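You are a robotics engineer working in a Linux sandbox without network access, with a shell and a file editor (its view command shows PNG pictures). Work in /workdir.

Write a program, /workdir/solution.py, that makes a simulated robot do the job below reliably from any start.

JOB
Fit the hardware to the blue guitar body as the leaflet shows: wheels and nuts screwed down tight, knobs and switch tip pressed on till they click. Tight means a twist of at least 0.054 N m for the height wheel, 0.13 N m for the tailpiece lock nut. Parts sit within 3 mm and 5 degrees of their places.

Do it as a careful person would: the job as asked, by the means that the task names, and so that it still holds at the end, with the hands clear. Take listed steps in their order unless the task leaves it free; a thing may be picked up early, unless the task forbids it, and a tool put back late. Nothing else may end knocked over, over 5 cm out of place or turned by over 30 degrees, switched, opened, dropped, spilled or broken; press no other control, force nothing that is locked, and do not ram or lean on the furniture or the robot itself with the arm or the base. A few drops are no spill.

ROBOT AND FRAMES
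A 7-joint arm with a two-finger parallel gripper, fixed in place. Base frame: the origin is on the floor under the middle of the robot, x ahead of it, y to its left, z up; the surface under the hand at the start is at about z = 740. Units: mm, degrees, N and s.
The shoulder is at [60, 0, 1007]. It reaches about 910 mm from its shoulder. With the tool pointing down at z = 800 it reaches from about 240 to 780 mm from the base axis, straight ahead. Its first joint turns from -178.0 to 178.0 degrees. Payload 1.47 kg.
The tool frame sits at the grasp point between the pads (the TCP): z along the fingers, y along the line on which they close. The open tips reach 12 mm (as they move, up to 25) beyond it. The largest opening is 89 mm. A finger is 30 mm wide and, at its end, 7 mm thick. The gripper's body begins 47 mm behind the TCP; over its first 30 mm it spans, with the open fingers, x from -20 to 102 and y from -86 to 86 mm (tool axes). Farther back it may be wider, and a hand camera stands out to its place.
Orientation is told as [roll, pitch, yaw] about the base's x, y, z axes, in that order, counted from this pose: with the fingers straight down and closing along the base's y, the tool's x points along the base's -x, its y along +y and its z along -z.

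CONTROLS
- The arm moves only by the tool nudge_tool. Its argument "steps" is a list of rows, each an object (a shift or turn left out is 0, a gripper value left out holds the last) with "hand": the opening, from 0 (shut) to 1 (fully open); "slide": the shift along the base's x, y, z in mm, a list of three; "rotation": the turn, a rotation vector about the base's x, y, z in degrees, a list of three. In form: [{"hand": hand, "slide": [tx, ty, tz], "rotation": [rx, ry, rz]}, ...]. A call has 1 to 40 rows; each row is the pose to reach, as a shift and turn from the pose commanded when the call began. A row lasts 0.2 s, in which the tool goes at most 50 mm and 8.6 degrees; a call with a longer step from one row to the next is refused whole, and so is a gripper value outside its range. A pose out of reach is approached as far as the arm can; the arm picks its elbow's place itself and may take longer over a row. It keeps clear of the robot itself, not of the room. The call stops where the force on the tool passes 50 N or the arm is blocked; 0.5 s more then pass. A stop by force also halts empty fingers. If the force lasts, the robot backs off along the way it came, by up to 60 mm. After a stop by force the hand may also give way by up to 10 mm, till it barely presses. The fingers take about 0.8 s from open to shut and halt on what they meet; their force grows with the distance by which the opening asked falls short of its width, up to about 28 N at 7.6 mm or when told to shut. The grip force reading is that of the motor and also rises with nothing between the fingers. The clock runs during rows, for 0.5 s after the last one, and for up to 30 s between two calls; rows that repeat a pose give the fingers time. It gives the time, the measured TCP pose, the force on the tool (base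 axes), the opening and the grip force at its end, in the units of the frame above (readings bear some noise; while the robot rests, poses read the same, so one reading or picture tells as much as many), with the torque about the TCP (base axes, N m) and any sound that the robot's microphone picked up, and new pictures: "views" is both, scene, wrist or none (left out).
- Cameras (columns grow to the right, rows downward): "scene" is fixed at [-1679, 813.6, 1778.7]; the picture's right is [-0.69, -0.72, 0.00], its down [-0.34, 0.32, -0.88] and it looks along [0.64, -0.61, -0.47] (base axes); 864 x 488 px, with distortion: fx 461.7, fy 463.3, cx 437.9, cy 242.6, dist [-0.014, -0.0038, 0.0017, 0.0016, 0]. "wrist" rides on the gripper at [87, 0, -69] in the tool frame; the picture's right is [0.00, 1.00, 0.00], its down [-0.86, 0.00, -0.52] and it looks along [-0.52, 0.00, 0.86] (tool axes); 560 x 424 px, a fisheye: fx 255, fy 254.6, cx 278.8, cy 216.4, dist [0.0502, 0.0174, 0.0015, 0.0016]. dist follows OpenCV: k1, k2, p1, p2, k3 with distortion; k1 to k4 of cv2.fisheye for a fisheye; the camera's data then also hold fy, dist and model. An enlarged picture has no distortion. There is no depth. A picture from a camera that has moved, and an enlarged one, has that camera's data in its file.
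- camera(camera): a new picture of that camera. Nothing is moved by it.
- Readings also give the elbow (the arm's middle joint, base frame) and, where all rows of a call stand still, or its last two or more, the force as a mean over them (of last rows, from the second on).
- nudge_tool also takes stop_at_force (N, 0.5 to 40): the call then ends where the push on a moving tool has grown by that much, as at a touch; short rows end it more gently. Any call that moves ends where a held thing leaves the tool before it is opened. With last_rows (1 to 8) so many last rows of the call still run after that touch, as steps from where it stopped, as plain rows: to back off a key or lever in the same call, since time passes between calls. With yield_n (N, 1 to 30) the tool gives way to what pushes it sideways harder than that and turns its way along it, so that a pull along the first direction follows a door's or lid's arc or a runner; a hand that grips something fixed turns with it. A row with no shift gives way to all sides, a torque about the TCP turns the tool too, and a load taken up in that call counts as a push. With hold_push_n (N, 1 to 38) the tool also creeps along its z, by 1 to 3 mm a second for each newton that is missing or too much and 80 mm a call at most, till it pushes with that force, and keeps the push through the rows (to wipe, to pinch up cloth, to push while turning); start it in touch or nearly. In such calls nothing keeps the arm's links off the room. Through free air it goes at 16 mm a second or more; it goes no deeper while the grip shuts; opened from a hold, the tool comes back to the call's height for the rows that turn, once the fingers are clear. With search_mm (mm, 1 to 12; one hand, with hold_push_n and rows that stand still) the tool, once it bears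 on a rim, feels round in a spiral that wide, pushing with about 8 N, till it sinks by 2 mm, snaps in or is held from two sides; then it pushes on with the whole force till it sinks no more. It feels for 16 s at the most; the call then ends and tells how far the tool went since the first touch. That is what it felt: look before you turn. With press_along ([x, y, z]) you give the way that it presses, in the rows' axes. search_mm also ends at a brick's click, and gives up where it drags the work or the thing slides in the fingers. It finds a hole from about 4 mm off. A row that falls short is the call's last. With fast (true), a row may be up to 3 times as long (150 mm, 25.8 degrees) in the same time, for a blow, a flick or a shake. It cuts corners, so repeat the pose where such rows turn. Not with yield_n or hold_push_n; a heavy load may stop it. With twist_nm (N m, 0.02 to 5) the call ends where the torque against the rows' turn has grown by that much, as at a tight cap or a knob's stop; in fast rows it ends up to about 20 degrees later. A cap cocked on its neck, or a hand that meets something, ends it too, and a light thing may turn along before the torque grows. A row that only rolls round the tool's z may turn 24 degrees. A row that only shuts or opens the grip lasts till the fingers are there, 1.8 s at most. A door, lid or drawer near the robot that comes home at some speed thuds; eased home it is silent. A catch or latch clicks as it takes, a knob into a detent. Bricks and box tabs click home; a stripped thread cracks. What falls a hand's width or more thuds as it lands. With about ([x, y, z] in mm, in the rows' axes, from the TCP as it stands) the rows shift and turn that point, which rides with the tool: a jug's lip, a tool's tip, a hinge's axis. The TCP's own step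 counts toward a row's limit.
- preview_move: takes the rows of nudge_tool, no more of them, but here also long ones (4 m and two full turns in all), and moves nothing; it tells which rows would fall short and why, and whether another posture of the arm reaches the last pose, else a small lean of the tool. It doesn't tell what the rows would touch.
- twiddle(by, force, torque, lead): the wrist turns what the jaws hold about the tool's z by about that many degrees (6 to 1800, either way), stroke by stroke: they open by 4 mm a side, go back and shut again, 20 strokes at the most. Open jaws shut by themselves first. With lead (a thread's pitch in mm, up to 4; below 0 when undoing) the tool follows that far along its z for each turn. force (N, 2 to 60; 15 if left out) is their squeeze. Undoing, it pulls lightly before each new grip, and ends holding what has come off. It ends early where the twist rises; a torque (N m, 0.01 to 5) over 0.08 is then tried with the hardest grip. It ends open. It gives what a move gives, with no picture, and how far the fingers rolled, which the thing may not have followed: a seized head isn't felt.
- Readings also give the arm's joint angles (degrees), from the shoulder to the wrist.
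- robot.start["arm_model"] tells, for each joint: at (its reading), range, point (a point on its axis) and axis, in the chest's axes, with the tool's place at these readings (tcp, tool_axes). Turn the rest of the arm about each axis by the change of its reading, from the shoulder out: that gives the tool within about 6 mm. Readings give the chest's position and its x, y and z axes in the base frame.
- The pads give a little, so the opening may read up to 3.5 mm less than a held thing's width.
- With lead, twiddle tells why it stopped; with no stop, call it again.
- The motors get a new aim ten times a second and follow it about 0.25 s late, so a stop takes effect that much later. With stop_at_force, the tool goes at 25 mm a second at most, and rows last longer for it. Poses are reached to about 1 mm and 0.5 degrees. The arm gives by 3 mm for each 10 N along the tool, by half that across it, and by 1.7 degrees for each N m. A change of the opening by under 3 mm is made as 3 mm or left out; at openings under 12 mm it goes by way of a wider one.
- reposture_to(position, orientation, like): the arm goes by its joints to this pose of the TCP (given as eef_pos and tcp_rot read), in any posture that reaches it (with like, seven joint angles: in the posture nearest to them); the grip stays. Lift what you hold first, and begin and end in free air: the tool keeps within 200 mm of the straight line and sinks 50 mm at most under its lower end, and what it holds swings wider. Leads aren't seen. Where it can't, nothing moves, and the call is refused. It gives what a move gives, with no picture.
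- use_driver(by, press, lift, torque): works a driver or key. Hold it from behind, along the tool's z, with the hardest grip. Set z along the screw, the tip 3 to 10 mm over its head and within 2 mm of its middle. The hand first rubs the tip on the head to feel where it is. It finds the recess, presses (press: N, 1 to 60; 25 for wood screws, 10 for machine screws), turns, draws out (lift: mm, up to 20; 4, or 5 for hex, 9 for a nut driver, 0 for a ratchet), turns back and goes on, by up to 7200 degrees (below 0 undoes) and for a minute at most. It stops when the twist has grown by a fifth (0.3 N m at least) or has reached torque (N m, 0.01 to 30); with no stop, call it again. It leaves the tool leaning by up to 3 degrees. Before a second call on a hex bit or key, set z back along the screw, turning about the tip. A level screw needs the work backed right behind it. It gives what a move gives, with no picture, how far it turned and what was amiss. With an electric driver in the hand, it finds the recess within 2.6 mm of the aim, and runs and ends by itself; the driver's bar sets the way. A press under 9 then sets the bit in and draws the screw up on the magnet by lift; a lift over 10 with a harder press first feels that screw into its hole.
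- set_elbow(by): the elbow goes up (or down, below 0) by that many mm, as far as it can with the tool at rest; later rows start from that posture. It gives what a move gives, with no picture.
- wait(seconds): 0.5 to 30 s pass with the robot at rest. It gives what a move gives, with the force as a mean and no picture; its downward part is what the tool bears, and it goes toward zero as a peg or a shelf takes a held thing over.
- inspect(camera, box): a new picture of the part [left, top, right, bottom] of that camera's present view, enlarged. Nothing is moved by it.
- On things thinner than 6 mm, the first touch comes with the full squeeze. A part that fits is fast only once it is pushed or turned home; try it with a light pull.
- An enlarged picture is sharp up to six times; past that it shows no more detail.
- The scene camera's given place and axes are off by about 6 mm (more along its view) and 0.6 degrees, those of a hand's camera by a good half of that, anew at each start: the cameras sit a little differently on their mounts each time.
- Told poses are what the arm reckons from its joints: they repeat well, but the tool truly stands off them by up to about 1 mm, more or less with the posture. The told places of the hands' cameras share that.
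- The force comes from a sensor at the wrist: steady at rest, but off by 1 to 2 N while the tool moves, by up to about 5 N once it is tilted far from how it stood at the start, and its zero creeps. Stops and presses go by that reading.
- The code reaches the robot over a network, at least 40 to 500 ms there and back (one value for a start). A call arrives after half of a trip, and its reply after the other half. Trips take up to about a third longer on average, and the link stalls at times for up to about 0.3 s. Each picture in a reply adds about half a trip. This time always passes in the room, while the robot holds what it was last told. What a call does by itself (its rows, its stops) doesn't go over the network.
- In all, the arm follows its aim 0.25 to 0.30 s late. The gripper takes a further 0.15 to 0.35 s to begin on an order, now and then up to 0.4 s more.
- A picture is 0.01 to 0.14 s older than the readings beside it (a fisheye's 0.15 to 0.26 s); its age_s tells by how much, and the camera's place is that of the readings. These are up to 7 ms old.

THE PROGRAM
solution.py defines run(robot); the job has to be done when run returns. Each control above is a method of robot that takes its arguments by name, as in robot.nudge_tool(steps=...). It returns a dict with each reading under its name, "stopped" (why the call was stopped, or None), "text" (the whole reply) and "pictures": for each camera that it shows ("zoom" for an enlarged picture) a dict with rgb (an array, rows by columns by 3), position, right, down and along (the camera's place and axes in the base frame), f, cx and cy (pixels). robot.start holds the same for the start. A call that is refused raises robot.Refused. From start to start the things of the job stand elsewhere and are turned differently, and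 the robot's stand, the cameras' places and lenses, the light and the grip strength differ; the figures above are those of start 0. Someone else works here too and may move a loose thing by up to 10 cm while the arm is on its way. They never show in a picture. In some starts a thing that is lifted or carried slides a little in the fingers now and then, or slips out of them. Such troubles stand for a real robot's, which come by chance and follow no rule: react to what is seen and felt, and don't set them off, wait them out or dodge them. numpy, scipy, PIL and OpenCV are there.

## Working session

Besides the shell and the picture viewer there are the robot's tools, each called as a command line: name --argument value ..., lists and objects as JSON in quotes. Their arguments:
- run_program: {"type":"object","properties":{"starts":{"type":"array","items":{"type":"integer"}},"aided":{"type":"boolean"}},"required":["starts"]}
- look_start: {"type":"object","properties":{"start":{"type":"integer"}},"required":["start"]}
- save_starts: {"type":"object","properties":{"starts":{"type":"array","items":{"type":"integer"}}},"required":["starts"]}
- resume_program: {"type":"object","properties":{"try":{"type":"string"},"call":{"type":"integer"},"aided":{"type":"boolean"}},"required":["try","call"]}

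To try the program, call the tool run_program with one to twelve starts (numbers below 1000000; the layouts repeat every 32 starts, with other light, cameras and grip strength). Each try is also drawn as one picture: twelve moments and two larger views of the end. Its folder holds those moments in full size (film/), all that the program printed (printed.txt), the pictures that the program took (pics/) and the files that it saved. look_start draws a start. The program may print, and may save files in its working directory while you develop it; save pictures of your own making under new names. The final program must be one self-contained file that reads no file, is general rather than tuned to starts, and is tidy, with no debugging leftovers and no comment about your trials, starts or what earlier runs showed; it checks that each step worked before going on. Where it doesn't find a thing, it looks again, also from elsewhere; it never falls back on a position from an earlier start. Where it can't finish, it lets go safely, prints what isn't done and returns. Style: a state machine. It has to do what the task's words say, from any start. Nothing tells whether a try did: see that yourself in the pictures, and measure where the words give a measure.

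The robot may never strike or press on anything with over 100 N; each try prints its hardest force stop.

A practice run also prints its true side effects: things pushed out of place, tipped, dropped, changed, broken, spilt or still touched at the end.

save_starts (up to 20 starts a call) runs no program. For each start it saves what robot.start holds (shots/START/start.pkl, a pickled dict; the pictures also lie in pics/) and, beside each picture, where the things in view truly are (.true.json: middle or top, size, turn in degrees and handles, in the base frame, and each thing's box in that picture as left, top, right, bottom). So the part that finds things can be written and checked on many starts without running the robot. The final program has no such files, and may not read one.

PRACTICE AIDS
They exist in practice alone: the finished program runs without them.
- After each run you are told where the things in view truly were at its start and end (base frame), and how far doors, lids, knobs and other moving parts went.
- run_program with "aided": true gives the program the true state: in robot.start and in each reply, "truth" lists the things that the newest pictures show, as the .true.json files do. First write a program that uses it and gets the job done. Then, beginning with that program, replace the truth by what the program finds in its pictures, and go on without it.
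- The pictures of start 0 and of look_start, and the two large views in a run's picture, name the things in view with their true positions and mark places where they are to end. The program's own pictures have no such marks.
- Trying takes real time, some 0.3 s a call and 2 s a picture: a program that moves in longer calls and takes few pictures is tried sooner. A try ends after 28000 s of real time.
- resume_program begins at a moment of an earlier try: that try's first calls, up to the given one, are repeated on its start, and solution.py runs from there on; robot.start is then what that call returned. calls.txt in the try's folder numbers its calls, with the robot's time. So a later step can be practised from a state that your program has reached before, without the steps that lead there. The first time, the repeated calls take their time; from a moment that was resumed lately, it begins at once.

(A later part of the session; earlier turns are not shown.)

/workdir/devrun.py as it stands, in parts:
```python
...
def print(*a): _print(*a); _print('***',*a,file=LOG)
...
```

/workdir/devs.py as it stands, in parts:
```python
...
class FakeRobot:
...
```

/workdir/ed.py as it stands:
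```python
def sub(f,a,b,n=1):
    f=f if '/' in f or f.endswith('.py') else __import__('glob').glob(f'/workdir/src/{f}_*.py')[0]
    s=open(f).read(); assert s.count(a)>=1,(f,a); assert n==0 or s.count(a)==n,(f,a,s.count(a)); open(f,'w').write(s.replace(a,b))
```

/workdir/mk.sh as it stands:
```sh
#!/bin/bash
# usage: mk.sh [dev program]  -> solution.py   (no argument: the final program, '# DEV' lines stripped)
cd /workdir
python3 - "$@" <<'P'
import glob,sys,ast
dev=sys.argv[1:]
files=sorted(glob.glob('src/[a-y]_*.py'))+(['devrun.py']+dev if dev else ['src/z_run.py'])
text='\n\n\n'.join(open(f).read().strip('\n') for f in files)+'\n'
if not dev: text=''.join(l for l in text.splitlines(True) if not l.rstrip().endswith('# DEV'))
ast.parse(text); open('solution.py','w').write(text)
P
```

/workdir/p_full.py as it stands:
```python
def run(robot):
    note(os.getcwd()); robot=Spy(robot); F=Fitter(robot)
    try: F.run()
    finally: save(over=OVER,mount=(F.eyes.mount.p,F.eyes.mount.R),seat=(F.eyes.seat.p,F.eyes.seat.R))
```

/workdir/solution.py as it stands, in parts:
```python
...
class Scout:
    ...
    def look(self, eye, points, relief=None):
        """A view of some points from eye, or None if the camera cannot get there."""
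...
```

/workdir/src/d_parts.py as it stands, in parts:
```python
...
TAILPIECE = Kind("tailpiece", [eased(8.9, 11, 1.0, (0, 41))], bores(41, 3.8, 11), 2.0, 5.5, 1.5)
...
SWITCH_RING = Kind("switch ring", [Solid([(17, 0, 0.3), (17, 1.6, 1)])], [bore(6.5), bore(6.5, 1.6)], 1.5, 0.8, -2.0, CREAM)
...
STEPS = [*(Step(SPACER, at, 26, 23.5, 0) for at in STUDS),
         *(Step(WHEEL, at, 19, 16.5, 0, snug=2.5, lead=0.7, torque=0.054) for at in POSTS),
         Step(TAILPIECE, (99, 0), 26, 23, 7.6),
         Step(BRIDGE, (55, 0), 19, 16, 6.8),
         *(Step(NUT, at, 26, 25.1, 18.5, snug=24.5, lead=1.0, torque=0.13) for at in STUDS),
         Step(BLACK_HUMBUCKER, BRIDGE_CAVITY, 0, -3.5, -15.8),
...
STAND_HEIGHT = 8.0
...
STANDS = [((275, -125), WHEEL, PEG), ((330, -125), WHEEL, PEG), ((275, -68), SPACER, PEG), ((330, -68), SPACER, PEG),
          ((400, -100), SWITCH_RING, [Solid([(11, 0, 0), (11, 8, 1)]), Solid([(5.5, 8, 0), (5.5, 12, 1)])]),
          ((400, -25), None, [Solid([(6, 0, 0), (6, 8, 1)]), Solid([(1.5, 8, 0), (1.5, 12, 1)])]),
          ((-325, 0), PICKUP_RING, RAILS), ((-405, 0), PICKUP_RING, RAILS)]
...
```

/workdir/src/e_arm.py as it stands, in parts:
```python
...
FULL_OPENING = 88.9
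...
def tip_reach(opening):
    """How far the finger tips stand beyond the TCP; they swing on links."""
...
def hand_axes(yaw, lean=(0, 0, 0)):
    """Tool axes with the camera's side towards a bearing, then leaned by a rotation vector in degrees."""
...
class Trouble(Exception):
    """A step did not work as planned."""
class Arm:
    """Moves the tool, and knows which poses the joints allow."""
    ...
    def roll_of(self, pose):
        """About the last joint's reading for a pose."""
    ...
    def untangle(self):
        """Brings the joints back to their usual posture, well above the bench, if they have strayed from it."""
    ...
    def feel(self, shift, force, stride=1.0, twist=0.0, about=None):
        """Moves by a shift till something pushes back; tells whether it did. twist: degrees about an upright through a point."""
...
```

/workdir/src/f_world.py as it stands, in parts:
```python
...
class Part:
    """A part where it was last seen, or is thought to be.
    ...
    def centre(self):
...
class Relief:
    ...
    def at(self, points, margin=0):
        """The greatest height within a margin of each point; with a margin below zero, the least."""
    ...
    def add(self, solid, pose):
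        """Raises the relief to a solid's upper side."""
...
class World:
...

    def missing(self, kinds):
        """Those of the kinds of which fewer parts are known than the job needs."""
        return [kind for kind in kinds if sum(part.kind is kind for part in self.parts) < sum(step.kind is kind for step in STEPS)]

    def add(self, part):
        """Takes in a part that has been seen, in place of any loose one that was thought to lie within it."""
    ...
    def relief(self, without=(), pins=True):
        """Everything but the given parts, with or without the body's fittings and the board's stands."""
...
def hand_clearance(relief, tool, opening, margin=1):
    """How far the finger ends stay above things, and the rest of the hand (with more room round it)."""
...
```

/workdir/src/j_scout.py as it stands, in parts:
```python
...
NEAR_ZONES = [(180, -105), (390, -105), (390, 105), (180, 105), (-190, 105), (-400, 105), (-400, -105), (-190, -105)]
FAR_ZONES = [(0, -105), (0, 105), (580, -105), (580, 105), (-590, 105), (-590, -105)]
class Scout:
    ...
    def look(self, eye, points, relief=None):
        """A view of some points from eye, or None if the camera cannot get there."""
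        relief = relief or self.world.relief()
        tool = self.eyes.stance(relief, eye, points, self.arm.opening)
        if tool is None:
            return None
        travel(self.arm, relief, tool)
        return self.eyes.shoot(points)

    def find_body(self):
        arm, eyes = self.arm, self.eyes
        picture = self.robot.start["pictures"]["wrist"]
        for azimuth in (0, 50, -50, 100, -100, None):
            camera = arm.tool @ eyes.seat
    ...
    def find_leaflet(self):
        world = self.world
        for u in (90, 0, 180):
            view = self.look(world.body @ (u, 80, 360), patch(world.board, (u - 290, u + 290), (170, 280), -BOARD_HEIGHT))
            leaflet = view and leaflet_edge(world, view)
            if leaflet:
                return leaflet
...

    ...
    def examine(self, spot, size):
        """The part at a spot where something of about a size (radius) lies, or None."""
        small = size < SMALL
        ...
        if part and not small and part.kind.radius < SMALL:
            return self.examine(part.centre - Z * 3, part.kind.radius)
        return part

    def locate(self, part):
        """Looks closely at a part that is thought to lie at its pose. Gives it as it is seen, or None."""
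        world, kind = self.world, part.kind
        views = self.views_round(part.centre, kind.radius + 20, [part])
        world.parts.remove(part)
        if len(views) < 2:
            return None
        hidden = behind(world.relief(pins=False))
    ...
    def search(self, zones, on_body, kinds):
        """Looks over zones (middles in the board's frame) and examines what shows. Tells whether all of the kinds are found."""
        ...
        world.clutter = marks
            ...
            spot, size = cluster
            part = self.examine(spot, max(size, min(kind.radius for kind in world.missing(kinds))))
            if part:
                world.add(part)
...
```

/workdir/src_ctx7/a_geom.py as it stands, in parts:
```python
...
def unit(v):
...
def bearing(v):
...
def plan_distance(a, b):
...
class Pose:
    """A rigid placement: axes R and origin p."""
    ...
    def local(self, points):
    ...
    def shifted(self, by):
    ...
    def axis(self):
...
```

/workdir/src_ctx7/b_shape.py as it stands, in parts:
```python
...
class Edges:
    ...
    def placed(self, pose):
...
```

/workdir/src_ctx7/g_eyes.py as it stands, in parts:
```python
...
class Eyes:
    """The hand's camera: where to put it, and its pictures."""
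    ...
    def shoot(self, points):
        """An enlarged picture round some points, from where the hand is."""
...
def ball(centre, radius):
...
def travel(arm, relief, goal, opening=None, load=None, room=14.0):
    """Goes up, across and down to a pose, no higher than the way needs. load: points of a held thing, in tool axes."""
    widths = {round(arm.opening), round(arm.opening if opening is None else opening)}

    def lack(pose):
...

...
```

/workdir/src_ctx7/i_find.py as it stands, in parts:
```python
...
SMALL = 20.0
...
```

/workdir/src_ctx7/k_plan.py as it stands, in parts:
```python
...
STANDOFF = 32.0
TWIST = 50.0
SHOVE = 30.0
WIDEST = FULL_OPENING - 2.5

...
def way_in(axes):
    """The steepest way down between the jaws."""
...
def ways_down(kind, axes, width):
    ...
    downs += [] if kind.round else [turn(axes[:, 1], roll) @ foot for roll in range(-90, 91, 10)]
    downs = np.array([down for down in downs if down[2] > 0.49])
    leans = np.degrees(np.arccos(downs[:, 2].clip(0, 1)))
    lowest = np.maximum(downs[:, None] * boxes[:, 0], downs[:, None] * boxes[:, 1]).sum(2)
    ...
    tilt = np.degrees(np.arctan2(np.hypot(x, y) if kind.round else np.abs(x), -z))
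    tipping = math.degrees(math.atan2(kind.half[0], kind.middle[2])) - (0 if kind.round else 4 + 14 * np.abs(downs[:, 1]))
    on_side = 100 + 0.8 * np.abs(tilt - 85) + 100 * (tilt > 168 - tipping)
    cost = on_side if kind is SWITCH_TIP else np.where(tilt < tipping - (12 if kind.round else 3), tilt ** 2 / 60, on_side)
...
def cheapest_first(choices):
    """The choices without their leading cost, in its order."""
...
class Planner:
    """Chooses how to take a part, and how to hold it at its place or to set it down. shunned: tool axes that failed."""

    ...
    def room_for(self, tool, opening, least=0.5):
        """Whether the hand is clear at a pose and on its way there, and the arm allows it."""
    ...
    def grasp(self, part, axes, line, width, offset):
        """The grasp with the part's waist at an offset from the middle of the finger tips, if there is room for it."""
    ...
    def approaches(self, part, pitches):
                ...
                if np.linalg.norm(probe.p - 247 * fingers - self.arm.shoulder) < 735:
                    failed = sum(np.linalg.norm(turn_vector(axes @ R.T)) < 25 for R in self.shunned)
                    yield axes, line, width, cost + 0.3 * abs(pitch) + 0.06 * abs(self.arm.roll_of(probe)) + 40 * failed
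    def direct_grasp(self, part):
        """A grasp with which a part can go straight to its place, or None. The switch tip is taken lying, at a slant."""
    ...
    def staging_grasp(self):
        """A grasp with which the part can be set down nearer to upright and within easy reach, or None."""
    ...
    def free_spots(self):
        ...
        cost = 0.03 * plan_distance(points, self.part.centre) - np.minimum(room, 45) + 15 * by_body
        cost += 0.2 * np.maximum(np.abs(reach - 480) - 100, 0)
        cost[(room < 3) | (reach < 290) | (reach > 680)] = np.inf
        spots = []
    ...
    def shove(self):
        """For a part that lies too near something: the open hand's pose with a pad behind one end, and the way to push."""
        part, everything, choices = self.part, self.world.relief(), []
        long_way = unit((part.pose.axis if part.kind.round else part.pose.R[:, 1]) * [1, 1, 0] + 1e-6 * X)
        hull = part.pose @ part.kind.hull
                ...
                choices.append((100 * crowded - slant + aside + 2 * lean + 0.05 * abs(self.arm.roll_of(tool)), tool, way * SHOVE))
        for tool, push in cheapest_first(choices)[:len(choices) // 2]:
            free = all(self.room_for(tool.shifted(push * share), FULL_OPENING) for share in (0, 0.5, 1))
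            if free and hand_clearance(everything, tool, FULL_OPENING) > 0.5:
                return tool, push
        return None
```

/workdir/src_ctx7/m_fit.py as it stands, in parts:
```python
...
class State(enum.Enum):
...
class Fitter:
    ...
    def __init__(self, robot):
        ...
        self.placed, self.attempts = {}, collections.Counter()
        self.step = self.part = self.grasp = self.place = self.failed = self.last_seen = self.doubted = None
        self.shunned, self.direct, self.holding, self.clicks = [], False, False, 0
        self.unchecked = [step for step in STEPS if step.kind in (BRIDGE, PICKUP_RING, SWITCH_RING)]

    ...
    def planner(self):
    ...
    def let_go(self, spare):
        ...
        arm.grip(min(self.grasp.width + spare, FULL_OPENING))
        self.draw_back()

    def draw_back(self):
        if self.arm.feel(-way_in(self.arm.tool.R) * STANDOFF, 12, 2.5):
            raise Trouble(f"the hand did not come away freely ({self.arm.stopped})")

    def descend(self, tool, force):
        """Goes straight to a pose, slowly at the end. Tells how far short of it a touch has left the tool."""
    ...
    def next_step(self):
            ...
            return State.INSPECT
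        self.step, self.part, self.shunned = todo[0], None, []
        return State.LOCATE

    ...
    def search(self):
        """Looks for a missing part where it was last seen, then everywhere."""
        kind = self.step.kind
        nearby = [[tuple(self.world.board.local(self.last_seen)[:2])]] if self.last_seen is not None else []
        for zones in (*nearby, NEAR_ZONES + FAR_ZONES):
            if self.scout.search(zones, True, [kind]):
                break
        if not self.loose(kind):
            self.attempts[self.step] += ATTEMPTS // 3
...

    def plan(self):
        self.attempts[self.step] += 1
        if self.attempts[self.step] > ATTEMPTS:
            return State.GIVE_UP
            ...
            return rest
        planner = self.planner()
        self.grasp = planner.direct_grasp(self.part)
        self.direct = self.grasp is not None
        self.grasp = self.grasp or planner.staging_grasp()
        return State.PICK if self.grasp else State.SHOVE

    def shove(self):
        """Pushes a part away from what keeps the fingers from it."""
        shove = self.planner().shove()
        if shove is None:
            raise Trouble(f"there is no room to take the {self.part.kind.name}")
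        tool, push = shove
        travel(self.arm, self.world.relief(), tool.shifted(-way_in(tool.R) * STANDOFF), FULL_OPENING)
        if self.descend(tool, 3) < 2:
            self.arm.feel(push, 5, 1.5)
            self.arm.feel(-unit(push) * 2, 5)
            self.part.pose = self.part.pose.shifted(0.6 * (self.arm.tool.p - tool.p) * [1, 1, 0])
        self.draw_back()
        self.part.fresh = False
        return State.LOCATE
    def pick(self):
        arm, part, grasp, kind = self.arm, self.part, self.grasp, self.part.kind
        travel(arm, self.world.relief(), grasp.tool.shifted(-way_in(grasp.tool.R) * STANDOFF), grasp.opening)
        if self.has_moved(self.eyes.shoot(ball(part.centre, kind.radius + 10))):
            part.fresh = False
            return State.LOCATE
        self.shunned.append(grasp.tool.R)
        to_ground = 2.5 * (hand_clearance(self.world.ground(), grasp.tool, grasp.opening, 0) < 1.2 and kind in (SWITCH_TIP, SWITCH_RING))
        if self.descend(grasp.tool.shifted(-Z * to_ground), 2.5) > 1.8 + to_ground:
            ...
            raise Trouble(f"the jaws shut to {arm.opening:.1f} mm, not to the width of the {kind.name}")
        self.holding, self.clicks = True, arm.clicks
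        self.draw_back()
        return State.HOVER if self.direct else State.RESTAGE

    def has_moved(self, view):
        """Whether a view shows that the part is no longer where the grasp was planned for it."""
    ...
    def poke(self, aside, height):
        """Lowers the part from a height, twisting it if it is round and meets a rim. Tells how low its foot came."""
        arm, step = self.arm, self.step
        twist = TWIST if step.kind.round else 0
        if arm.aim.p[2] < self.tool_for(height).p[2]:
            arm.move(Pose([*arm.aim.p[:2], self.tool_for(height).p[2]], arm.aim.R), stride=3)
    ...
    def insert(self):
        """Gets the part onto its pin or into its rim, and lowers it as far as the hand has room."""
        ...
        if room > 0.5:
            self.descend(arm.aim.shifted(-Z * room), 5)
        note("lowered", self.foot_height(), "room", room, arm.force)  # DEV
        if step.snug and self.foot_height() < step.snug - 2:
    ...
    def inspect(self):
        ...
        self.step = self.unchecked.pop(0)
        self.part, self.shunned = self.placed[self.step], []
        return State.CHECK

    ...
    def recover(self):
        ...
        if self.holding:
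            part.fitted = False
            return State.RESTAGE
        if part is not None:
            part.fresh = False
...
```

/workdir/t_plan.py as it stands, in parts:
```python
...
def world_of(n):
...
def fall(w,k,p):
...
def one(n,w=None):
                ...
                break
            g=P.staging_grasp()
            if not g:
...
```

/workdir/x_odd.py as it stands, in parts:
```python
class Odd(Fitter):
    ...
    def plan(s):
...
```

```bash
cd /workdir && rm -rf src_ctx8 && cp -r src src_ctx8 && cat ed.py && cat > /tmp/e1.py <<'E'
import sys; sys.path.insert(0,'/workdir')
from ed import sub
# ---- scout: blocked looks, larger second look, stands
sub('j','''        travel(self.arm, relief, tool)
        return self.eyes.shoot(points)
''','''        try:
            travel(self.arm, relief, tool)
        except Trouble:
            self.arm.untangle()
            return None
        return self.eyes.shoot(points)
''')
sub('j','''            return self.examine(part.centre - Z * 3, part.kind.radius)
        return part
''','''            return self.examine(part.centre - Z * 3, part.kind.radius)
        return part

    def look_at_stands(self, kind):
        """Looks whether parts of a kind are on their stands."""
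        for part in self.world.parts_on_stands():
            if part.kind is kind and self.world.missing([kind]):
                self.world.add(part)
                self.locate(part)
''')
sub('j','''            part = self.examine(spot, max(size, min(kind.radius for kind in world.missing(kinds))))
''','''            radii = [kind.radius for kind in world.missing(kinds)]
            part = self.examine(spot, max(size, min(radii)))
            if not part and 12 < size and max(size, min(radii)) < SMALL < max(radii):
                part = self.examine(spot, SMALL)
''')
sub('f','''    def missing(self, kinds):''','''    def parts_on_stands(self):
        """The parts that wait on the board's stands when the job begins."""
        return [Part(kind, self.board @ Pose((*at, STAND_HEIGHT))) for at, kind, _ in STANDS if kind]

    def missing(self, kinds):''')
sub('m','''        world = self.world
        world.parts = [Part(kind, world.board @ Pose((*at, STAND_HEIGHT))) for at, kind, _ in STANDS if kind]
''','''        self.world.parts = self.world.parts_on_stands()
''')
sub('m','''        """Looks for a missing part where it was last seen, then everywhere."""
        kind = self.step.kind
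        nearby = [[tuple(self.world.board.local(self.last_seen)[:2])]] if self.last_seen is not None else []
        for zones in (*nearby, NEAR_ZONES + FAR_ZONES):
            if self.scout.search(zones, True, [kind]):
                break
''','''        """Looks for a missing part where it was last seen, then on its stand, then everywhere."""
        world, kind = self.world, self.step.kind
        if self.last_seen is not None:
            self.scout.search([tuple(world.board.local(self.last_seen)[:2])], True, [kind])
        self.scout.look_at_stands(kind)
        if world.missing([kind]):
            self.scout.search(NEAR_ZONES + FAR_ZONES, True, [kind])
''')
# ---- untangle before a travel
sub('g','''    widths = {round(arm.opening), round(arm.opening if opening is None else opening)}
''','''    if np.abs(arm.joints[[2, 4]]).max() > 110:
        arm.untangle()
    widths = {round(arm.opening), round(arm.opening if opening is None else opening)}
''')
# ---- no sideways put; topple
sub('k','''    downs = np.array([down for down in downs if down[2] > 0.49])
''','''    downs = np.array([down for down in downs if down[2] > 0.49 and abs(down[1]) < 0.35])
''')
sub('k','''(0 if kind.round else 4 + 14 * np.abs(downs[:, 1]))
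''','''(0 if kind.round else 5)
''')
sub('k','''for R in self.shunned)''','''for R in (tool.R for tool in self.shunned))''')
sub('k','''shunned: tool axes that failed."""''','''shunned: grasp poses tried before."""''')
sub('k','''        cost += 0.2 * np.maximum(np.abs(reach - 480) - 100, 0)
''','''        cost += 0.2 * np.maximum(np.abs(reach - 480) - 100, 0) + sum(10 * (plan_distance(points, tool.p) < 60) for tool in self.shunned)
''')
sub('k','''        for tool, push in cheapest_first(choices)[:len(choices) // 2]:
            free = all(self.room_for(tool.shifted(push * share), FULL_OPENING) for share in (0, 0.5, 1))
            if free and hand_clearance(everything, tool, FULL_OPENING) > 0.5:
                return tool, push
        return None''','''        return self.first_free(cheapest_first(choices)[:len(choices) // 2])

    def topple(self):
        """For the tailpiece on its narrow side: the open hand's pose with a pad behind its top, and the way to push it over."""
        part, choices = self.part, []
        if part.kind is not TAILPIECE or max(abs(part.pose.axis[2]), abs(part.pose.R[2, 1])) > 0.2:
            return None
        hull = part.pose @ part.kind.hull
        for way, roll in itertools.product((unit(part.pose.axis * [1, 1, 0]) * side for side in (1, -1)), (90, -90)):
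            landing = self.relief.at(np.vstack([hull + way * ahead for ahead in (10, 20, 30)]), 3)
            if np.abs(landing - self.world.board.p[2]).max() < 0.5:
                pad = np.array([*part.centre[:2], hull[:, 2].max() - 5]) - way * (part.kind.middle[2] + 3)
                tool = Pose(pad + way * FULL_OPENING / 2 + Z * tip_reach(FULL_OPENING), hand_axes(bearing(way) + roll))
                choices.append((abs(self.arm.roll_of(tool)), tool, way * TOPPLE))
        return self.first_free(cheapest_first(choices))

    def first_free(self, pushes):
        """The first of some pushes for which the open hand has room, or None."""
        everything = self.world.relief()
        for tool, push in pushes:
            free = all(self.room_for(tool.shifted(push * share), FULL_OPENING) for share in (0, 0.5, 1))
            if free and hand_clearance(everything, tool, FULL_OPENING) > 0.5:
                return tool, push
        return None''')
sub('k','''        part, everything, choices = self.part, self.world.relief(), []
''','''        part, choices = self.part, []
''')
sub('k','''SHOVE = 30.0
''','''SHOVE, TOPPLE = 30.0, 20.0
''')
sub('m','''        planner = self.planner()
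        self.grasp = planner.direct_grasp(self.part)
        self.direct = self.grasp is not None
        self.grasp = self.grasp or planner.staging_grasp()
        return State.PICK if self.grasp else State.SHOVE

    def shove(self):
        """Pushes a part away from what keeps the fingers from it."""
        shove = self.planner().shove()
        if shove is None:
            raise Trouble(f"there is no room to take the {self.part.kind.name}")
        tool, push = shove
''','''        planner = self.planner()
        misses = 0 if self.part.kind is SWITCH_RING else self.misses % 5
        self.misses += 1
        self.grasp = planner.direct_grasp(self.part) if misses < 2 else None
        self.direct = self.grasp is not None
        self.push = planner.topple() if misses < 2 else None
        if not self.grasp and not self.push and misses < 4:
            self.grasp = planner.staging_grasp()
        if self.grasp:
            return State.PICK
        self.push = self.push or planner.shove()
        if not self.push:
            raise Trouble(f"there is no room to take the {self.part.kind.name}")
        return State.SHOVE

    def shove(self):
        """Pushes a part over, or away from what keeps the fingers from it."""
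        tool, push = self.push
''')
sub('m','''    def plan(self):
''','''    def plan(self):
        """Chooses to take the part to its place, else to set it down in a better way, else to push it. Misses rule out the first ways."""
''')
sub('m','''        travel(arm, self.world.relief(), grasp.tool.shifted(-way_in(grasp.tool.R) * STANDOFF), grasp.opening)
        if self.has_moved(self.eyes.shoot(ball(part.centre, kind.radius + 10))):
            part.fresh = False
            return State.LOCATE
        self.shunned.append(grasp.tool.R)
''','''        self.shunned.append(grasp.tool)
        travel(arm, self.world.relief(), grasp.tool.shifted(-way_in(grasp.tool.R) * STANDOFF), grasp.opening)
        if self.has_moved(self.eyes.shoot(ball(part.centre, kind.radius + 10))):
            self.shunned.pop()
            self.misses -= 1
            part.fresh = False
            return State.LOCATE
''')
sub('m','''        self.holding, self.clicks = True, arm.clicks
        self.draw_back()
''','''        self.holding, self.clicks = True, arm.clicks
        self.draw_back()
        self.misses = 0
''')
sub('m','''        self.step = self.part = self.grasp = self.place = self.failed = self.last_seen = self.doubted = None
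        self.shunned, self.direct, self.holding, self.clicks = [], False, False, 0
''','''        self.step = self.part = self.grasp = self.push = self.place = self.failed = self.last_seen = self.doubted = None
        self.shunned, self.direct, self.holding, self.clicks, self.misses = [], False, False, 0, 0
''')
sub('m','''        self.step, self.part, self.shunned = todo[0], None, []
''','''        self.step, self.part, self.shunned, self.misses = todo[0], None, [], 0
''')
sub('m','''        self.part, self.shunned = self.placed[self.step], []
''','''        self.part, self.shunned, self.misses = self.placed[self.step], [], 0
''')
sub('m','''        self.draw_back()
        self.part.fresh = False
        return State.LOCATE

    def pick''','''        self.draw_back()
        self.part.fresh = False
        return State.LOCATE

    def pick''')
# ---- lowering force
sub('m','''        arm, step = self.arm, self.step
        heights = []
''','''        arm, step = self.arm, self.step
        heights, free_force = [], arm.force[2]
''')
sub('m','''            self.descend(arm.aim.shifted(-Z * room), 5)
''','''            self.descend(arm.aim.shifted(-Z * room), float(np.clip(5 + free_force - arm.force[2], 2, 5)))
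''')
sub('m','''            part.fitted = False
            return State.RESTAGE
''','''            part.fitted = False
            return State.HOVER if part.kind is SWITCH_RING else State.RESTAGE
''')
E
python3 /tmp/e1.py && sed -i 's/            g=P.staging_grasp()/            sh=P.topple()\n            if sh: line+=f" TOPPLE{w.board.R.T@sh[1]}"; break\n            g=P.staging_grasp()/' t_plan.py && export OMP_NUM_THREADS=1 OPENBLAS_NUM_THREADS=1 && time ./py t_plan.py 2>&1 | cut -c1-250
```

```text
def sub(f,a,b,n=1):
    f=f if '/' in f or f.endswith('.py') else __import__('glob').glob(f'/workdir/src/{f}_*.py')[0]
    s=open(f).read(); assert s.count(a)>=1,(f,a); assert n==0 or s.count(a)==n,(f,a,s.count(a)); open(f,'w').write(s.replace(a,b))
0 tailpiece T0 r627 SHOVE[-19.68  22.64   0.  ] lean0 1s
0 black knob T90 r672 | pick10 cz-0.0 w14/20 off[-0.  -6.5] put6 T84 drop-0.0 | pick10 cz0.0 w25/34 off[-9.  -6.5] put60 T20 drop0.0 DIRECT lean0 off[ 0.  -3.5] 1s
0 switch tip T89 r639 | pick1 cz-0.0 w16/28 off[-14.  -4.] put0 T90 drop0.0 DIRECT lean55 off[-13.  -4.] 1s
1 bridge T0 r620 | pick0 cz-0.0 w86/89 off[-9. -4.] put0 T0 drop-0.0 DIRECT lean0 off[-0.  -3.7] 0s
1 lock nut T42 r420 | pick0 cz0.0 w17/26 off[ 9. -5.] put24 T18 drop1.0 DIRECT lean0 off[ 0.  -2.6] 0s
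1 lock nut T0 r764 | pick20 cz0.0 w17/26 off[-11.5  -2. ] put12 T8 drop0.0 DIRECT lean0 off[-0.  -2.6] 0s
1 gold humbucker T0 r788 | pick20 cz0.0 w38/47 off[ 5. -5.] put18 T2 drop0.0 DIRECT lean0 off[0. 2.] 0s
1 black knob T0 r761 | pick20 cz0.0 w25/34 off[-9. -3.] put12 T8 drop0.0 DIRECT lean0 off[ 0.  -3.5] 0s
1 switch tip T89 r524 | pick0 cz0.0 w10/15 off[ 9. -4.] put0 T89 drop-0.0 DIRECT lean55 off[-13.  -4.] 1s
2 tailpiece T0 r792 | pick30 cz-0.0 w18/27 off[-11.5  -3. ] put24 T6 drop0.0 DIRECT lean0 off[-0. -4.] 0s
2 lock nut T0 r775 | pick20 cz0.0 w17/26 off[-9. -2.] put12 T8 drop0.0 DIRECT lean0 off[-0.  -2.6] 0s
2 gold humbucker T16 r639 | pick2 cz-0.0 w38/47 off[ 0.  -6.5] put12 T4 drop0.0 DIRECT lean0 off[0. 2.] 0s
2 amber knob T0 r774 | pick20 cz0.0 w25/34 off[-9. -3.] put12 T8 drop0.0 DIRECT lean0 off[ 0.  -3.5] 0s
2 amber knob T0 r747 | pick20 cz0.0 w25/34 off[-9. -3.] put12 T8 drop0.0 DIRECT lean0 off[-0.  -3.5] 0s
2 switch tip T89 r585 DIRECT lean55 off[-13.  -4.] 0s
3 lock nut T90 r347 | pick0 cz-0.0 w11/21 off[11.5 -5. ] put6 T84 drop-0.0 | pick0 cz0.0 w17/26 off[-11.5  -6.5] put60 T30 drop0.0 DIRECT lean0 off[-0.  -2.6] 1s
3 amber knob T43 r293 | pick10 cz-0.2 w25/34 off[11.5 -5. ] put30 T12 drop0.0 DIRECT lean0 off[ 0.  -3.5] 1s
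3 switch tip T88 r571 | pick20 cz0.0 w16/28 off[-17.  -4.] put0 T90 drop0.0 DIRECT lean50 off[-13.  -4.] 1s
4 lock nut T0 r747 | pick30 cz0.0 w17/26 off[-11.5  -2. ] put24 T6 drop0.0 DIRECT lean0 off[-0.  -2.6] 0s
4 gold humbucker T0 r718 | pick10 cz-0.0 w38/47 off[ 0.  -6.5] put6 T4 drop0.0 DIRECT lean0 off[0. 2.] 0s
4 amber knob T39 r476 | pick10 cz0.0 w25/34 off[ 5. -5.] put18 T11 drop0.0 DIRECT lean0 off[-0.  -3.5] 0s
4 amber knob T0 r716 | pick20 cz0.0 w25/34 off[-9. -2.] put12 T8 drop0.0 DIRECT lean0 off[ 0.  -3.5] 1s
4 switch tip T89 r600 | pick0 cz0.0 w10/19 off[ 0. -4.] put0 T89 drop-0.0 DIRECT lean55 off[-13.  -4.] 2s
5 bridge T0 r340 | pick0 cz0.0 w86/89 off[ 5. -3.] put0 T0 drop-0.0 DIRECT lean0 off[ 0.  -3.7] 0s
5 gold humbucker T0 r723 | pick10 cz0.0 w38/47 off[ 0.  -6.5] put6 T4 drop0.0 DIRECT lean0 off[-0.  2.] 0s
5 amber knob T46 r280 | pick21 cz-0.4 w25/34 off[ 9. -5.] put30 T12 drop0.0 DIRECT lean0 off[-0.  -3.5] 1s
5 black knob T43 r657 | pick10 cz0.0 w25/34 off[-9. -4.] put42 T11 drop0.0 DIRECT lean0 off[ 0.  -3.5] 0s
6 bridge T15 r651 | pick12 cz0.2 w13/18 off[-5. -8.] put0 T9 drop-0.0 DIRECT lean0 off[-0.  -3.7] 0s
6 lock nut T180 r380 | pick10 cz0.0 w17/22 off[-5. -2.] put60 T110 drop2.0 | pick0 cz0.0 w17/26 off[-11.5  -6.5] put60 T30 drop0.0 DIRECT lean0 off[-0.  -2.6] 1s
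6 lock nut T180 r300 | pick10 cz-0.0 w17/26 off[-5. -2.] put60 T110 drop2.1 | pick0 cz0.0 w17/26 off[-11.5  -6.5] put60 T30 drop0.0 DIRECT lean0 off[ 0.  -2.6] 1s
6 switch tip T89 r728 | pick10 cz0.0 w16/24 off[-9. -3.] put0 T90 drop-0.0 DIRECT lean55 off[-13.  -4.] 1s
7 tailpiece T13 r541 | pick10 cz0.2 w18/23 off[-5. -8.] put0 T9 drop-0.0 DIRECT lean0 off[-0. -4.] 0s
7 gold humbucker T0 r740 | pick10 cz-0.0 w38/47 off[-0.  -6.5] put6 T4 drop0.0 DIRECT lean0 off[-0.  2.] 0s
7 switch tip T89 r682 DIRECT lean55 off[-13.  -4.] 0s
8 bridge T0 r397 | pick0 cz-0.0 w86/89 off[ 5. -4.] put0 T0 drop-0.0 DIRECT lean0 off[ 0.  -3.7] 0s
8 gold humbucker T16 r758 | pick15 cz0.2 w70/79 off[-0. -5.] put18 T4 drop0.0 DIRECT lean0 off[-0.  2.] 0s
8 switch tip T89 r593 | pick0 cz0.0 w10/19 off[ 0. -4.] put0 T89 drop0.0 DIRECT lean55 off[-13.  -4.] 1s
9 bridge T90 r743 | pick10 cz-0.0 w13/26 off[-0. -3.] put6 T84 drop-0.0 | pick10 cz-0.2 w86/89 off[-9. -3.] put60 T30 drop-0.0 DIRECT lean0 off[-0.  -3.7] 1s
9 gold humbucker T0 r761 | pick20 cz-0.0 w70/79 off[ 0. -5.] put12 T8 drop0.0 DIRECT lean0 off[-0.  2.] 0s
9 amber knob T180 r664 | pick60 cz0.0 w25/34 off[-11.5  -4. ] put18 T102 drop0.0 | pick10 cz0.0 w25/34 off[ 9.  -6.5] put36 T44 drop0.0 DIRECT lean0 off[ 0.  -3.5] 1s
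10 bridge T27 r555 | pick13 cz-0.2 w13/18 off[-9.  2.] put18 T6 drop0.0 DIRECT lean0 off[ 0.  -3.7] 0s
10 gold humbucker T17 r727 | pick8 cz0.1 w70/79 off[  5. -11.] put6 T9 drop0.0 DIRECT lean0 off[-0.  2.] 0s
10 amber knob T47 r294 | pick0 cz0.0 w25/34 off[ 9. -3.] put30 T17 drop0.0 DIRECT lean0 off[ 0.  -3.5] 1s
10 black knob T89 r627 | pick10 cz-0.0 w14/24 off[14. -5.] put6 T84 drop-0.0 | pick10 cz0.0 w25/34 off[-9.  -6.5] put60 T20 drop0.0 DIRECT lean0 off[-0.  -3.5] 1s
10 switch tip T89 r618 | pick0 cz0.0 w10/19 off[ 0. -4.] put0 T89 drop-0.0 DIRECT lean55 off[-13.  -4.] 1s
11 tailpiece T0 r653 SHOVE[-26.24 -14.54   0.  ] lean0 1s
11 bridge T0 r482 | pick0 cz-0.0 w86/89 off[-9. -4.] put0 T0 drop-0.0 DIRECT lean0 off[-0.  -3.7] 1s
11 amber knob T0 r605 | pick20 cz0.0 w25/34 off[-11.5  -2. ] put12 T8 drop0.0 DIRECT lean0 off[-0.  -3.5] 1s
11 switch tip T89 r586 | pick1 cz-0.0 w16/28 off[-14.  -4.] put0 T90 drop0.0 DIRECT lean50 off[-13.  -4.] 1s
12 black knob T0 r590 | pick20 cz0.0 w25/34 off[-11.5  -2. ] put12 T8 drop0.0 DIRECT lean0 off[-0.  -3.5] 1s
12 switch tip T89 r534 DIRECT lean50 off[-13.  -4.] 0s
13 tailpiece T0 r408 | pick60 cz-0.0 w18/23 off[-11.5   6. ] put54 T6 drop0.0 DIRECT lean0 off[-0. -4.] 1s
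13 bridge T0 r755 | pick20 cz0.0 w86/89 off[-9. -2.] put12 T8 drop0.0 DIRECT lean0 off[ 0.  -3.7] 1s
13 gold humbucker T24 r832 | pick30 cz-0.0 w38/47 off[0. 6.] put48 T6 drop0.0 DIRECT lean0 off[-0.  2.] 0s
13 amber knob T0 r739 | pick10 cz0.0 w25/34 off[-5. -4.] put6 T4 drop0.0 DIRECT lean0 off[-0.  -3.5] 0s
13 switch tip T88 r626 | pick0 cz0.0 w10/19 off[-11.5  -4. ] put0 T88 drop0.0 DIRECT lean55 off[-13.  -4.] 1s
14 bridge T20 r482 | pick18 cz0.3 w13/22 off[-5. -5.] put0 T4 drop-0.0 DIRECT lean0 off[-0.  -3.7] 0s
14 lock nut T90 r290 | pick10 cz-0.0 w11/21 off[-9.  -6.5] put6 T84 drop0.2 | pick0 cz0.0 w17/26 off[-11.5  -6.5] put60 T30 drop0.0 DIRECT lean0 off[-0.  -2.6] 2s
14 gold humbucker T34 r711 | pick7 cz-0.1 w38/47 off[ 0. -4.] put30 T3 drop0.0 DIRECT lean0 off[-0.  2.] 0s
15 tailpiece T90 r455 | pick0 cz0.0 w11/16 off[ 0.  -0.5] put6 T84 drop-0.0 | pick0 cz0.0 w11/20 off[ 0.  -6.5] put6 T84 drop-0.0 | pick0 cz0.0 w11/20 off[-0.  -6.5] put6 T84 drop-0.0 | pick0 cz0.0 w11/20 off[-0.  -6.5] put6 T84 drop-0.0 LOOP 1s
15 gold humbucker T90 r840 | pick40 cz-0.0 w26/36 off[-0. -5.] put40 T90 drop-0.0 | pick20 cz0.0 w70/79 off[-5. -5.] put60 T10 drop0.0 DIRECT lean0 off[-0.  2.] 0s
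15 amber knob T47 r756 | pick20 cz0.0 w25/34 off[-11.5  -8. ] put54 T13 drop0.0 DIRECT lean0 off[-0.  -3.5] 0s
15 black knob T0 r768 | pick20 cz0.0 w25/34 off[-9. -3.] put12 T8 drop0.0 DIRECT lean0 off[-0.  -3.5] 0s
15 switch tip T89 r646 DIRECT lean55 off[-13.  -4.] 0s
real	0m34.311s
user	1m2.620s
sys	0m0.553s
```

```bash
cd /workdir && export OMP_NUM_THREADS=1 OPENBLAS_NUM_THREADS=1 && cat > /tmp/t1.py <<'E'
import sys; sys.path.insert(0,'/workdir')
from t_plan import *
n=15; r=FakeRobot(n); arm=Arm(r); eyes=Eyes(r,arm); w=world_of(n); st=STEPS[4]
p=[p for p in w.parts if p.kind is TAILPIECE][0]
P=Planner(arm,eyes,w,p,st,[]); g=P.staging_grasp(); q=g.refuge@g.held; p.pose=fall(w,p.kind,q)
print(w.board.local(p.centre),p.pose.R)
P=Planner(arm,eyes,w,p,st,[]); print(P.topple())
hull=p.pose@p.kind.hull
for s in (1,-1):
    way=unit(p.pose.axis*[1,1,0])*s
    l=P.relief.at(np.vstack([hull + way * ahead for ahead in (10, 20, 30)]), 3); print(l.min(),l.max(),w.board.p[2])
E
./py /tmp/t1.py; grep -n "TOPPLE" t_plan.py
```

```text
[-225.   -10.     8.9] [[-0.    0.5   0.87]
 [-0.    0.87 -0.5 ]
 [-1.   -0.    0.  ]]
None
753.0 753.0 753.0
753.0 753.0 753.0
36:            if sh: line+=f" TOPPLE{w.board.R.T@sh[1]}"; break
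```

```bash
cd /workdir && export OMP_NUM_THREADS=1 OPENBLAS_NUM_THREADS=1 && cat > /tmp/e2.py <<'E'
import sys; sys.path.insert(0,'/workdir')
from ed import sub
sub('k','''        return self.first_free(cheapest_first(choices)[:len(choices) // 2])
''','''        return self.first_free(cheapest_first(choices)[:len(choices) // 2], FULL_OPENING)
''')
sub('k','''the open hand's pose with a pad behind its top, and the way to push it over."""''','''a push with the fingers' sides against its top that lays it flat, or None."""''')
sub('k','''"""For a part that lies too near something: the open hand's pose with a pad behind one end, and the way to push."""''','''"""For a part that lies too near something: a push with one pad of the open hand against its end, or None."""''')
sub('k','''for side in (1, -1)), (90, -90)):
            landing''','''for side in (1, -1)), (0, 180)):
            landing''')
sub('k','''                pad = np.array([*part.centre[:2], hull[:, 2].max() - 5]) - way * (part.kind.middle[2] + 3)
                tool = Pose(pad + way * FULL_OPENING / 2 + Z * tip_reach(FULL_OPENING), hand_axes(bearing(way) + roll))
                choices.append((abs(self.arm.roll_of(tool)), tool, way * TOPPLE))
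        return self.first_free(cheapest_first(choices))

    def first_free(self, pushes):
        """The first of some pushes for which the open hand has room, or None."""
        everything = self.world.relief()
        for tool, push in pushes:
            free = all(self.room_for(tool.shifted(push * share), FULL_OPENING) for share in (0, 0.5, 1))
            if free and hand_clearance(everything, tool, FULL_OPENING) > 0.5:
                return tool, push
        return None''','''                tips = np.array([*part.centre[:2], hull[:, 2].max() - 4.5]) - way * (part.kind.middle[2] + 21)
                tool = Pose(tips + Z * tip_reach(20), hand_axes(bearing(way) + roll))
                choices.append((abs(self.arm.roll_of(tool)), tool, way * TOPPLE))
        return self.first_free(cheapest_first(choices), 20)

    def first_free(self, pushes, opening):
        """The first push (the tool's pose, and its shift from there) for which the hand has room, with the opening; or None."""
        everything = self.world.relief()
        for tool, shift in pushes:
            free = all(self.room_for(tool.shifted(shift * share), opening) for share in (0, 0.5, 1))
            if free and hand_clearance(everything, tool, opening) > 0.5:
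                return tool, shift, opening
        return None''')
sub('m','''        tool, push = self.push
        travel(self.arm, self.world.relief(), tool.shifted(-way_in(tool.R) * STANDOFF), FULL_OPENING)
        if self.descend(tool, 3) < 2:
            self.arm.feel(push, 5, 1.5)
            self.arm.feel(-unit(push) * 2, 5)
''','''        tool, shift, opening = self.push
        travel(self.arm, self.world.relief(), tool.shifted(-way_in(tool.R) * STANDOFF), opening)
        if self.descend(tool, 3) < 2:
            self.arm.feel(shift, 5, 1.5)
            self.arm.feel(-unit(shift) * 2, 5)
''')
E
python3 /tmp/e2.py && ./py t_plan.py 15 0 | cut -c1-200; cat devck.py; cat x_odd.py | head -60
```

```text
15 tailpiece T90 r455 | pick0 cz0.0 w11/16 off[ 0.  -0.5] put6 T84 drop-0.0 TOPPLE[19.32  5.18  0.  ] 1s
15 gold humbucker T90 r840 | pick40 cz-0.0 w26/36 off[-0. -5.] put40 T90 drop-0.0 | pick20 cz0.0 w70/79 off[-5. -5.] put60 T10 drop0.0 DIRECT lean0 off[-0.  2.] 0s
15 amber knob T47 r756 | pick20 cz0.0 w25/34 off[-11.5  -8. ] put54 T13 drop0.0 DIRECT lean0 off[-0.  -3.5] 0s
15 black knob T0 r768 | pick20 cz0.0 w25/34 off[-9. -3.] put12 T8 drop0.0 DIRECT lean0 off[-0.  -3.5] 1s
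15 switch tip T89 r646 DIRECT lean55 off[-13.  -4.] 0s
0 tailpiece T0 r627 SHOVE[-19.68  22.64   0.  ] lean0 1s
0 black knob T90 r672 | pick10 cz-0.0 w14/20 off[-0.  -6.5] put6 T84 drop-0.0 | pick10 cz0.0 w25/34 off[-9.  -6.5] put60 T20 drop0.0 DIRECT lean0 off[ 0.  -3.5] 1s
0 switch tip T89 r639 | pick1 cz-0.0 w16/28 off[-14.  -4.] put0 T90 drop0.0 DIRECT lean55 off[-13.  -4.] 1s
def restore(F,c):
    K={k.name:k for ks in SHAPES for k in ks}
    w=World(Pose(*c['body'])); w.board=Pose(*c['board']); w.leaflet=Pose(*c['leaflet']); w.clutter=c['clutter']
    for name,p,fitted in c['parts']:
        q=Part(K[name],Pose(*p)); q.fitted=fitted; w.parts.append(q)
    F.scout.world=w; F.placed={STEPS[i]:w.parts[j] for i,j in c['placed'].items()}
    for s,p in F.placed.items(): p.fast=bool(s.lead or s.clicks)
    F.eyes.seat=Pose(*c['seat']); F.eyes.mount=Pose(*c['mount']); F.eyes.grip_offset=c['goff']; F.arm.bias=c['bias']
    return F
class Odd(Fitter):
    def next_step(s):
        s.todo=getattr(s,'todo',None) or list(STEPS)
        if getattr(s,'over',False): return State.DONE
        while True:
            s.step=s.todo.pop(0); s.shunned=[]; s.over=not s.todo; s.first=True
            c=[p for p in s.loose(s.step.kind) if not getattr(p,'done',False)]
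            s.part=c[0] if c else None
            if s.step.kind in (SWITCH_RING,SWITCH_TIP) or s.part is None: return State.LOCATE
            if s.planner().direct_grasp(s.part): s.part.done=True; continue
            return State.LOCATE
    def loose(s,kind): return [p for p in super().loose(kind) if not getattr(p,'done',False)]
    def plan(s):
        r=super().plan()
        if r is State.PICK and s.direct and s.step.kind not in (SWITCH_RING,SWITCH_TIP):
            note('READY',s.step.kind.name,s.attempts[s.step]); s.part.done=True; return State.NEXT_STEP
        return r
    def hover(s):
        if s.step.kind is SWITCH_RING and s.first:
            s.first=False; return State.RESTAGE
        return super().hover()
    def give_up(s):
        super().give_up(); note('GAVE UP',s.step.kind.name)
        if s.part: s.part.done=True
        return State.NEXT_STEP
def profile(F):
    arm,w=F.arm,F.world; body=w.body
    edge=body@(107,-156,0); out=-body.R[:,1]
    for name,yaw in (('y',bearing(out)+90),('x',bearing(out))):
        R=hand_axes(yaw)
        if abs(arm.roll_of(Pose(edge,R)))>150 and name=='y': R=hand_axes(yaw+180)
        for op in ((20,60) if name=='y' else (20,)):
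            base=(op/2+7) if name=='y' else 16
            travel(arm,w.relief(),Pose(edge+out*(base+3)+Z*(tip_reach(op)+20),R),opening=op)
            for d in ((3,6,9,13,18,24,30,38) if op==20 else (3,9,18,30)):
                far=base+3+(.5*d if name=='y' else .15*d)
                arm.move(Pose([*(edge+out*far)[:2],arm.aim.p[2]],R))
                if arm.feel(Pose(edge+out*far+Z*(tip_reach(op)-d),R).p-arm.aim.p,2.5,1.5): note('hit on the way down',d,arm.tool.p-edge); break
                hit=arm.feel(-out*(far-base+4),2.0,.4)
                note('PROFILE',name,op,arm.opening,'depth',edge[2]-arm.tool.p[2]+tip_reach(arm.opening),'out',(arm.tool.p-edge)@out-(arm.opening/2 if name=='y' else 0),hit,arm.force)
                arm.move(arm.aim.shifted(out*3))
            arm.move(arm.aim.shifted(Z*70))
def run(robot):
    note(os.getcwd()); n=int(os.getcwd().split('start')[1]); robot=Spy(robot); F=Odd(robot)
    try:
        if n%32==12:
            F.find_body(); F.true_camera(); profile(F); F.run(State.SURVEY)
        else: F.run()
    finally: save(over=OVER,mount=(F.eyes.mount.p,F.eyes.mount.R),seat=(F.eyes.seat.p,F.eyes.seat.R))
```

```bash
cd /workdir && export OMP_NUM_THREADS=1 OPENBLAS_NUM_THREADS=1 && cat > /tmp/e3.py <<'E'
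import sys; sys.path.insert(0,'/workdir')
from ed import sub
sub('k','hull[:, 2].max() - 4.5])','hull[:, 2].max() - 6.5])')
sub('k','tool, way * TOPPLE))','tool, (way + 0.3 * Z) * TOPPLE))')
sub('k','SHOVE, TOPPLE = 30.0, 20.0','SHOVE, TOPPLE = 30.0, 22.0')
E
python3 /tmp/e3.py && ./py t_plan.py 15 | head -1 | cut -c1-200
./mk.sh p_full.py && python3 -m pyflakes solution.py 2>/dev/null | head; cat lg lg2
```

```text
15 tailpiece T90 r455 | pick0 cz0.0 w11/16 off[ 0.  -0.5] put6 T84 drop-0.0 TOPPLE[21.25  5.69  6.6 ] 1s
#!/bin/bash
# condensed log
cat runs/$1/log.txt | cut -c1-200 | grep -v -e inspect -e "twiddle 3.00 .* None" | awk '/^\[/{printf "\n%s |", $0; next}{printf "%s |", $0}' | sed 's/the twist at the wrist rose to the torque asked for/TQ/g; s/  */ /g' | cut -c1-${2:-600}
#!/bin/bash
# condensed log without repeated 'found' lines / switch ring
grep -v -e "^  found" -e PROFILE runs/$1/log.txt | cut -c1-170 | awk '/^\[/{printf "\n%s |", $0; next}{printf "%s |", $0}' | sed 's/the twist at the wrist rose to the torque asked for/TQ/g; s/; the commanded pose is now the measured one//g; s/ rss [0-9]* cpu [0-9]*//; s/before grasp/bg/; s/  */ /g' | cut -c1-${2:-600}
```

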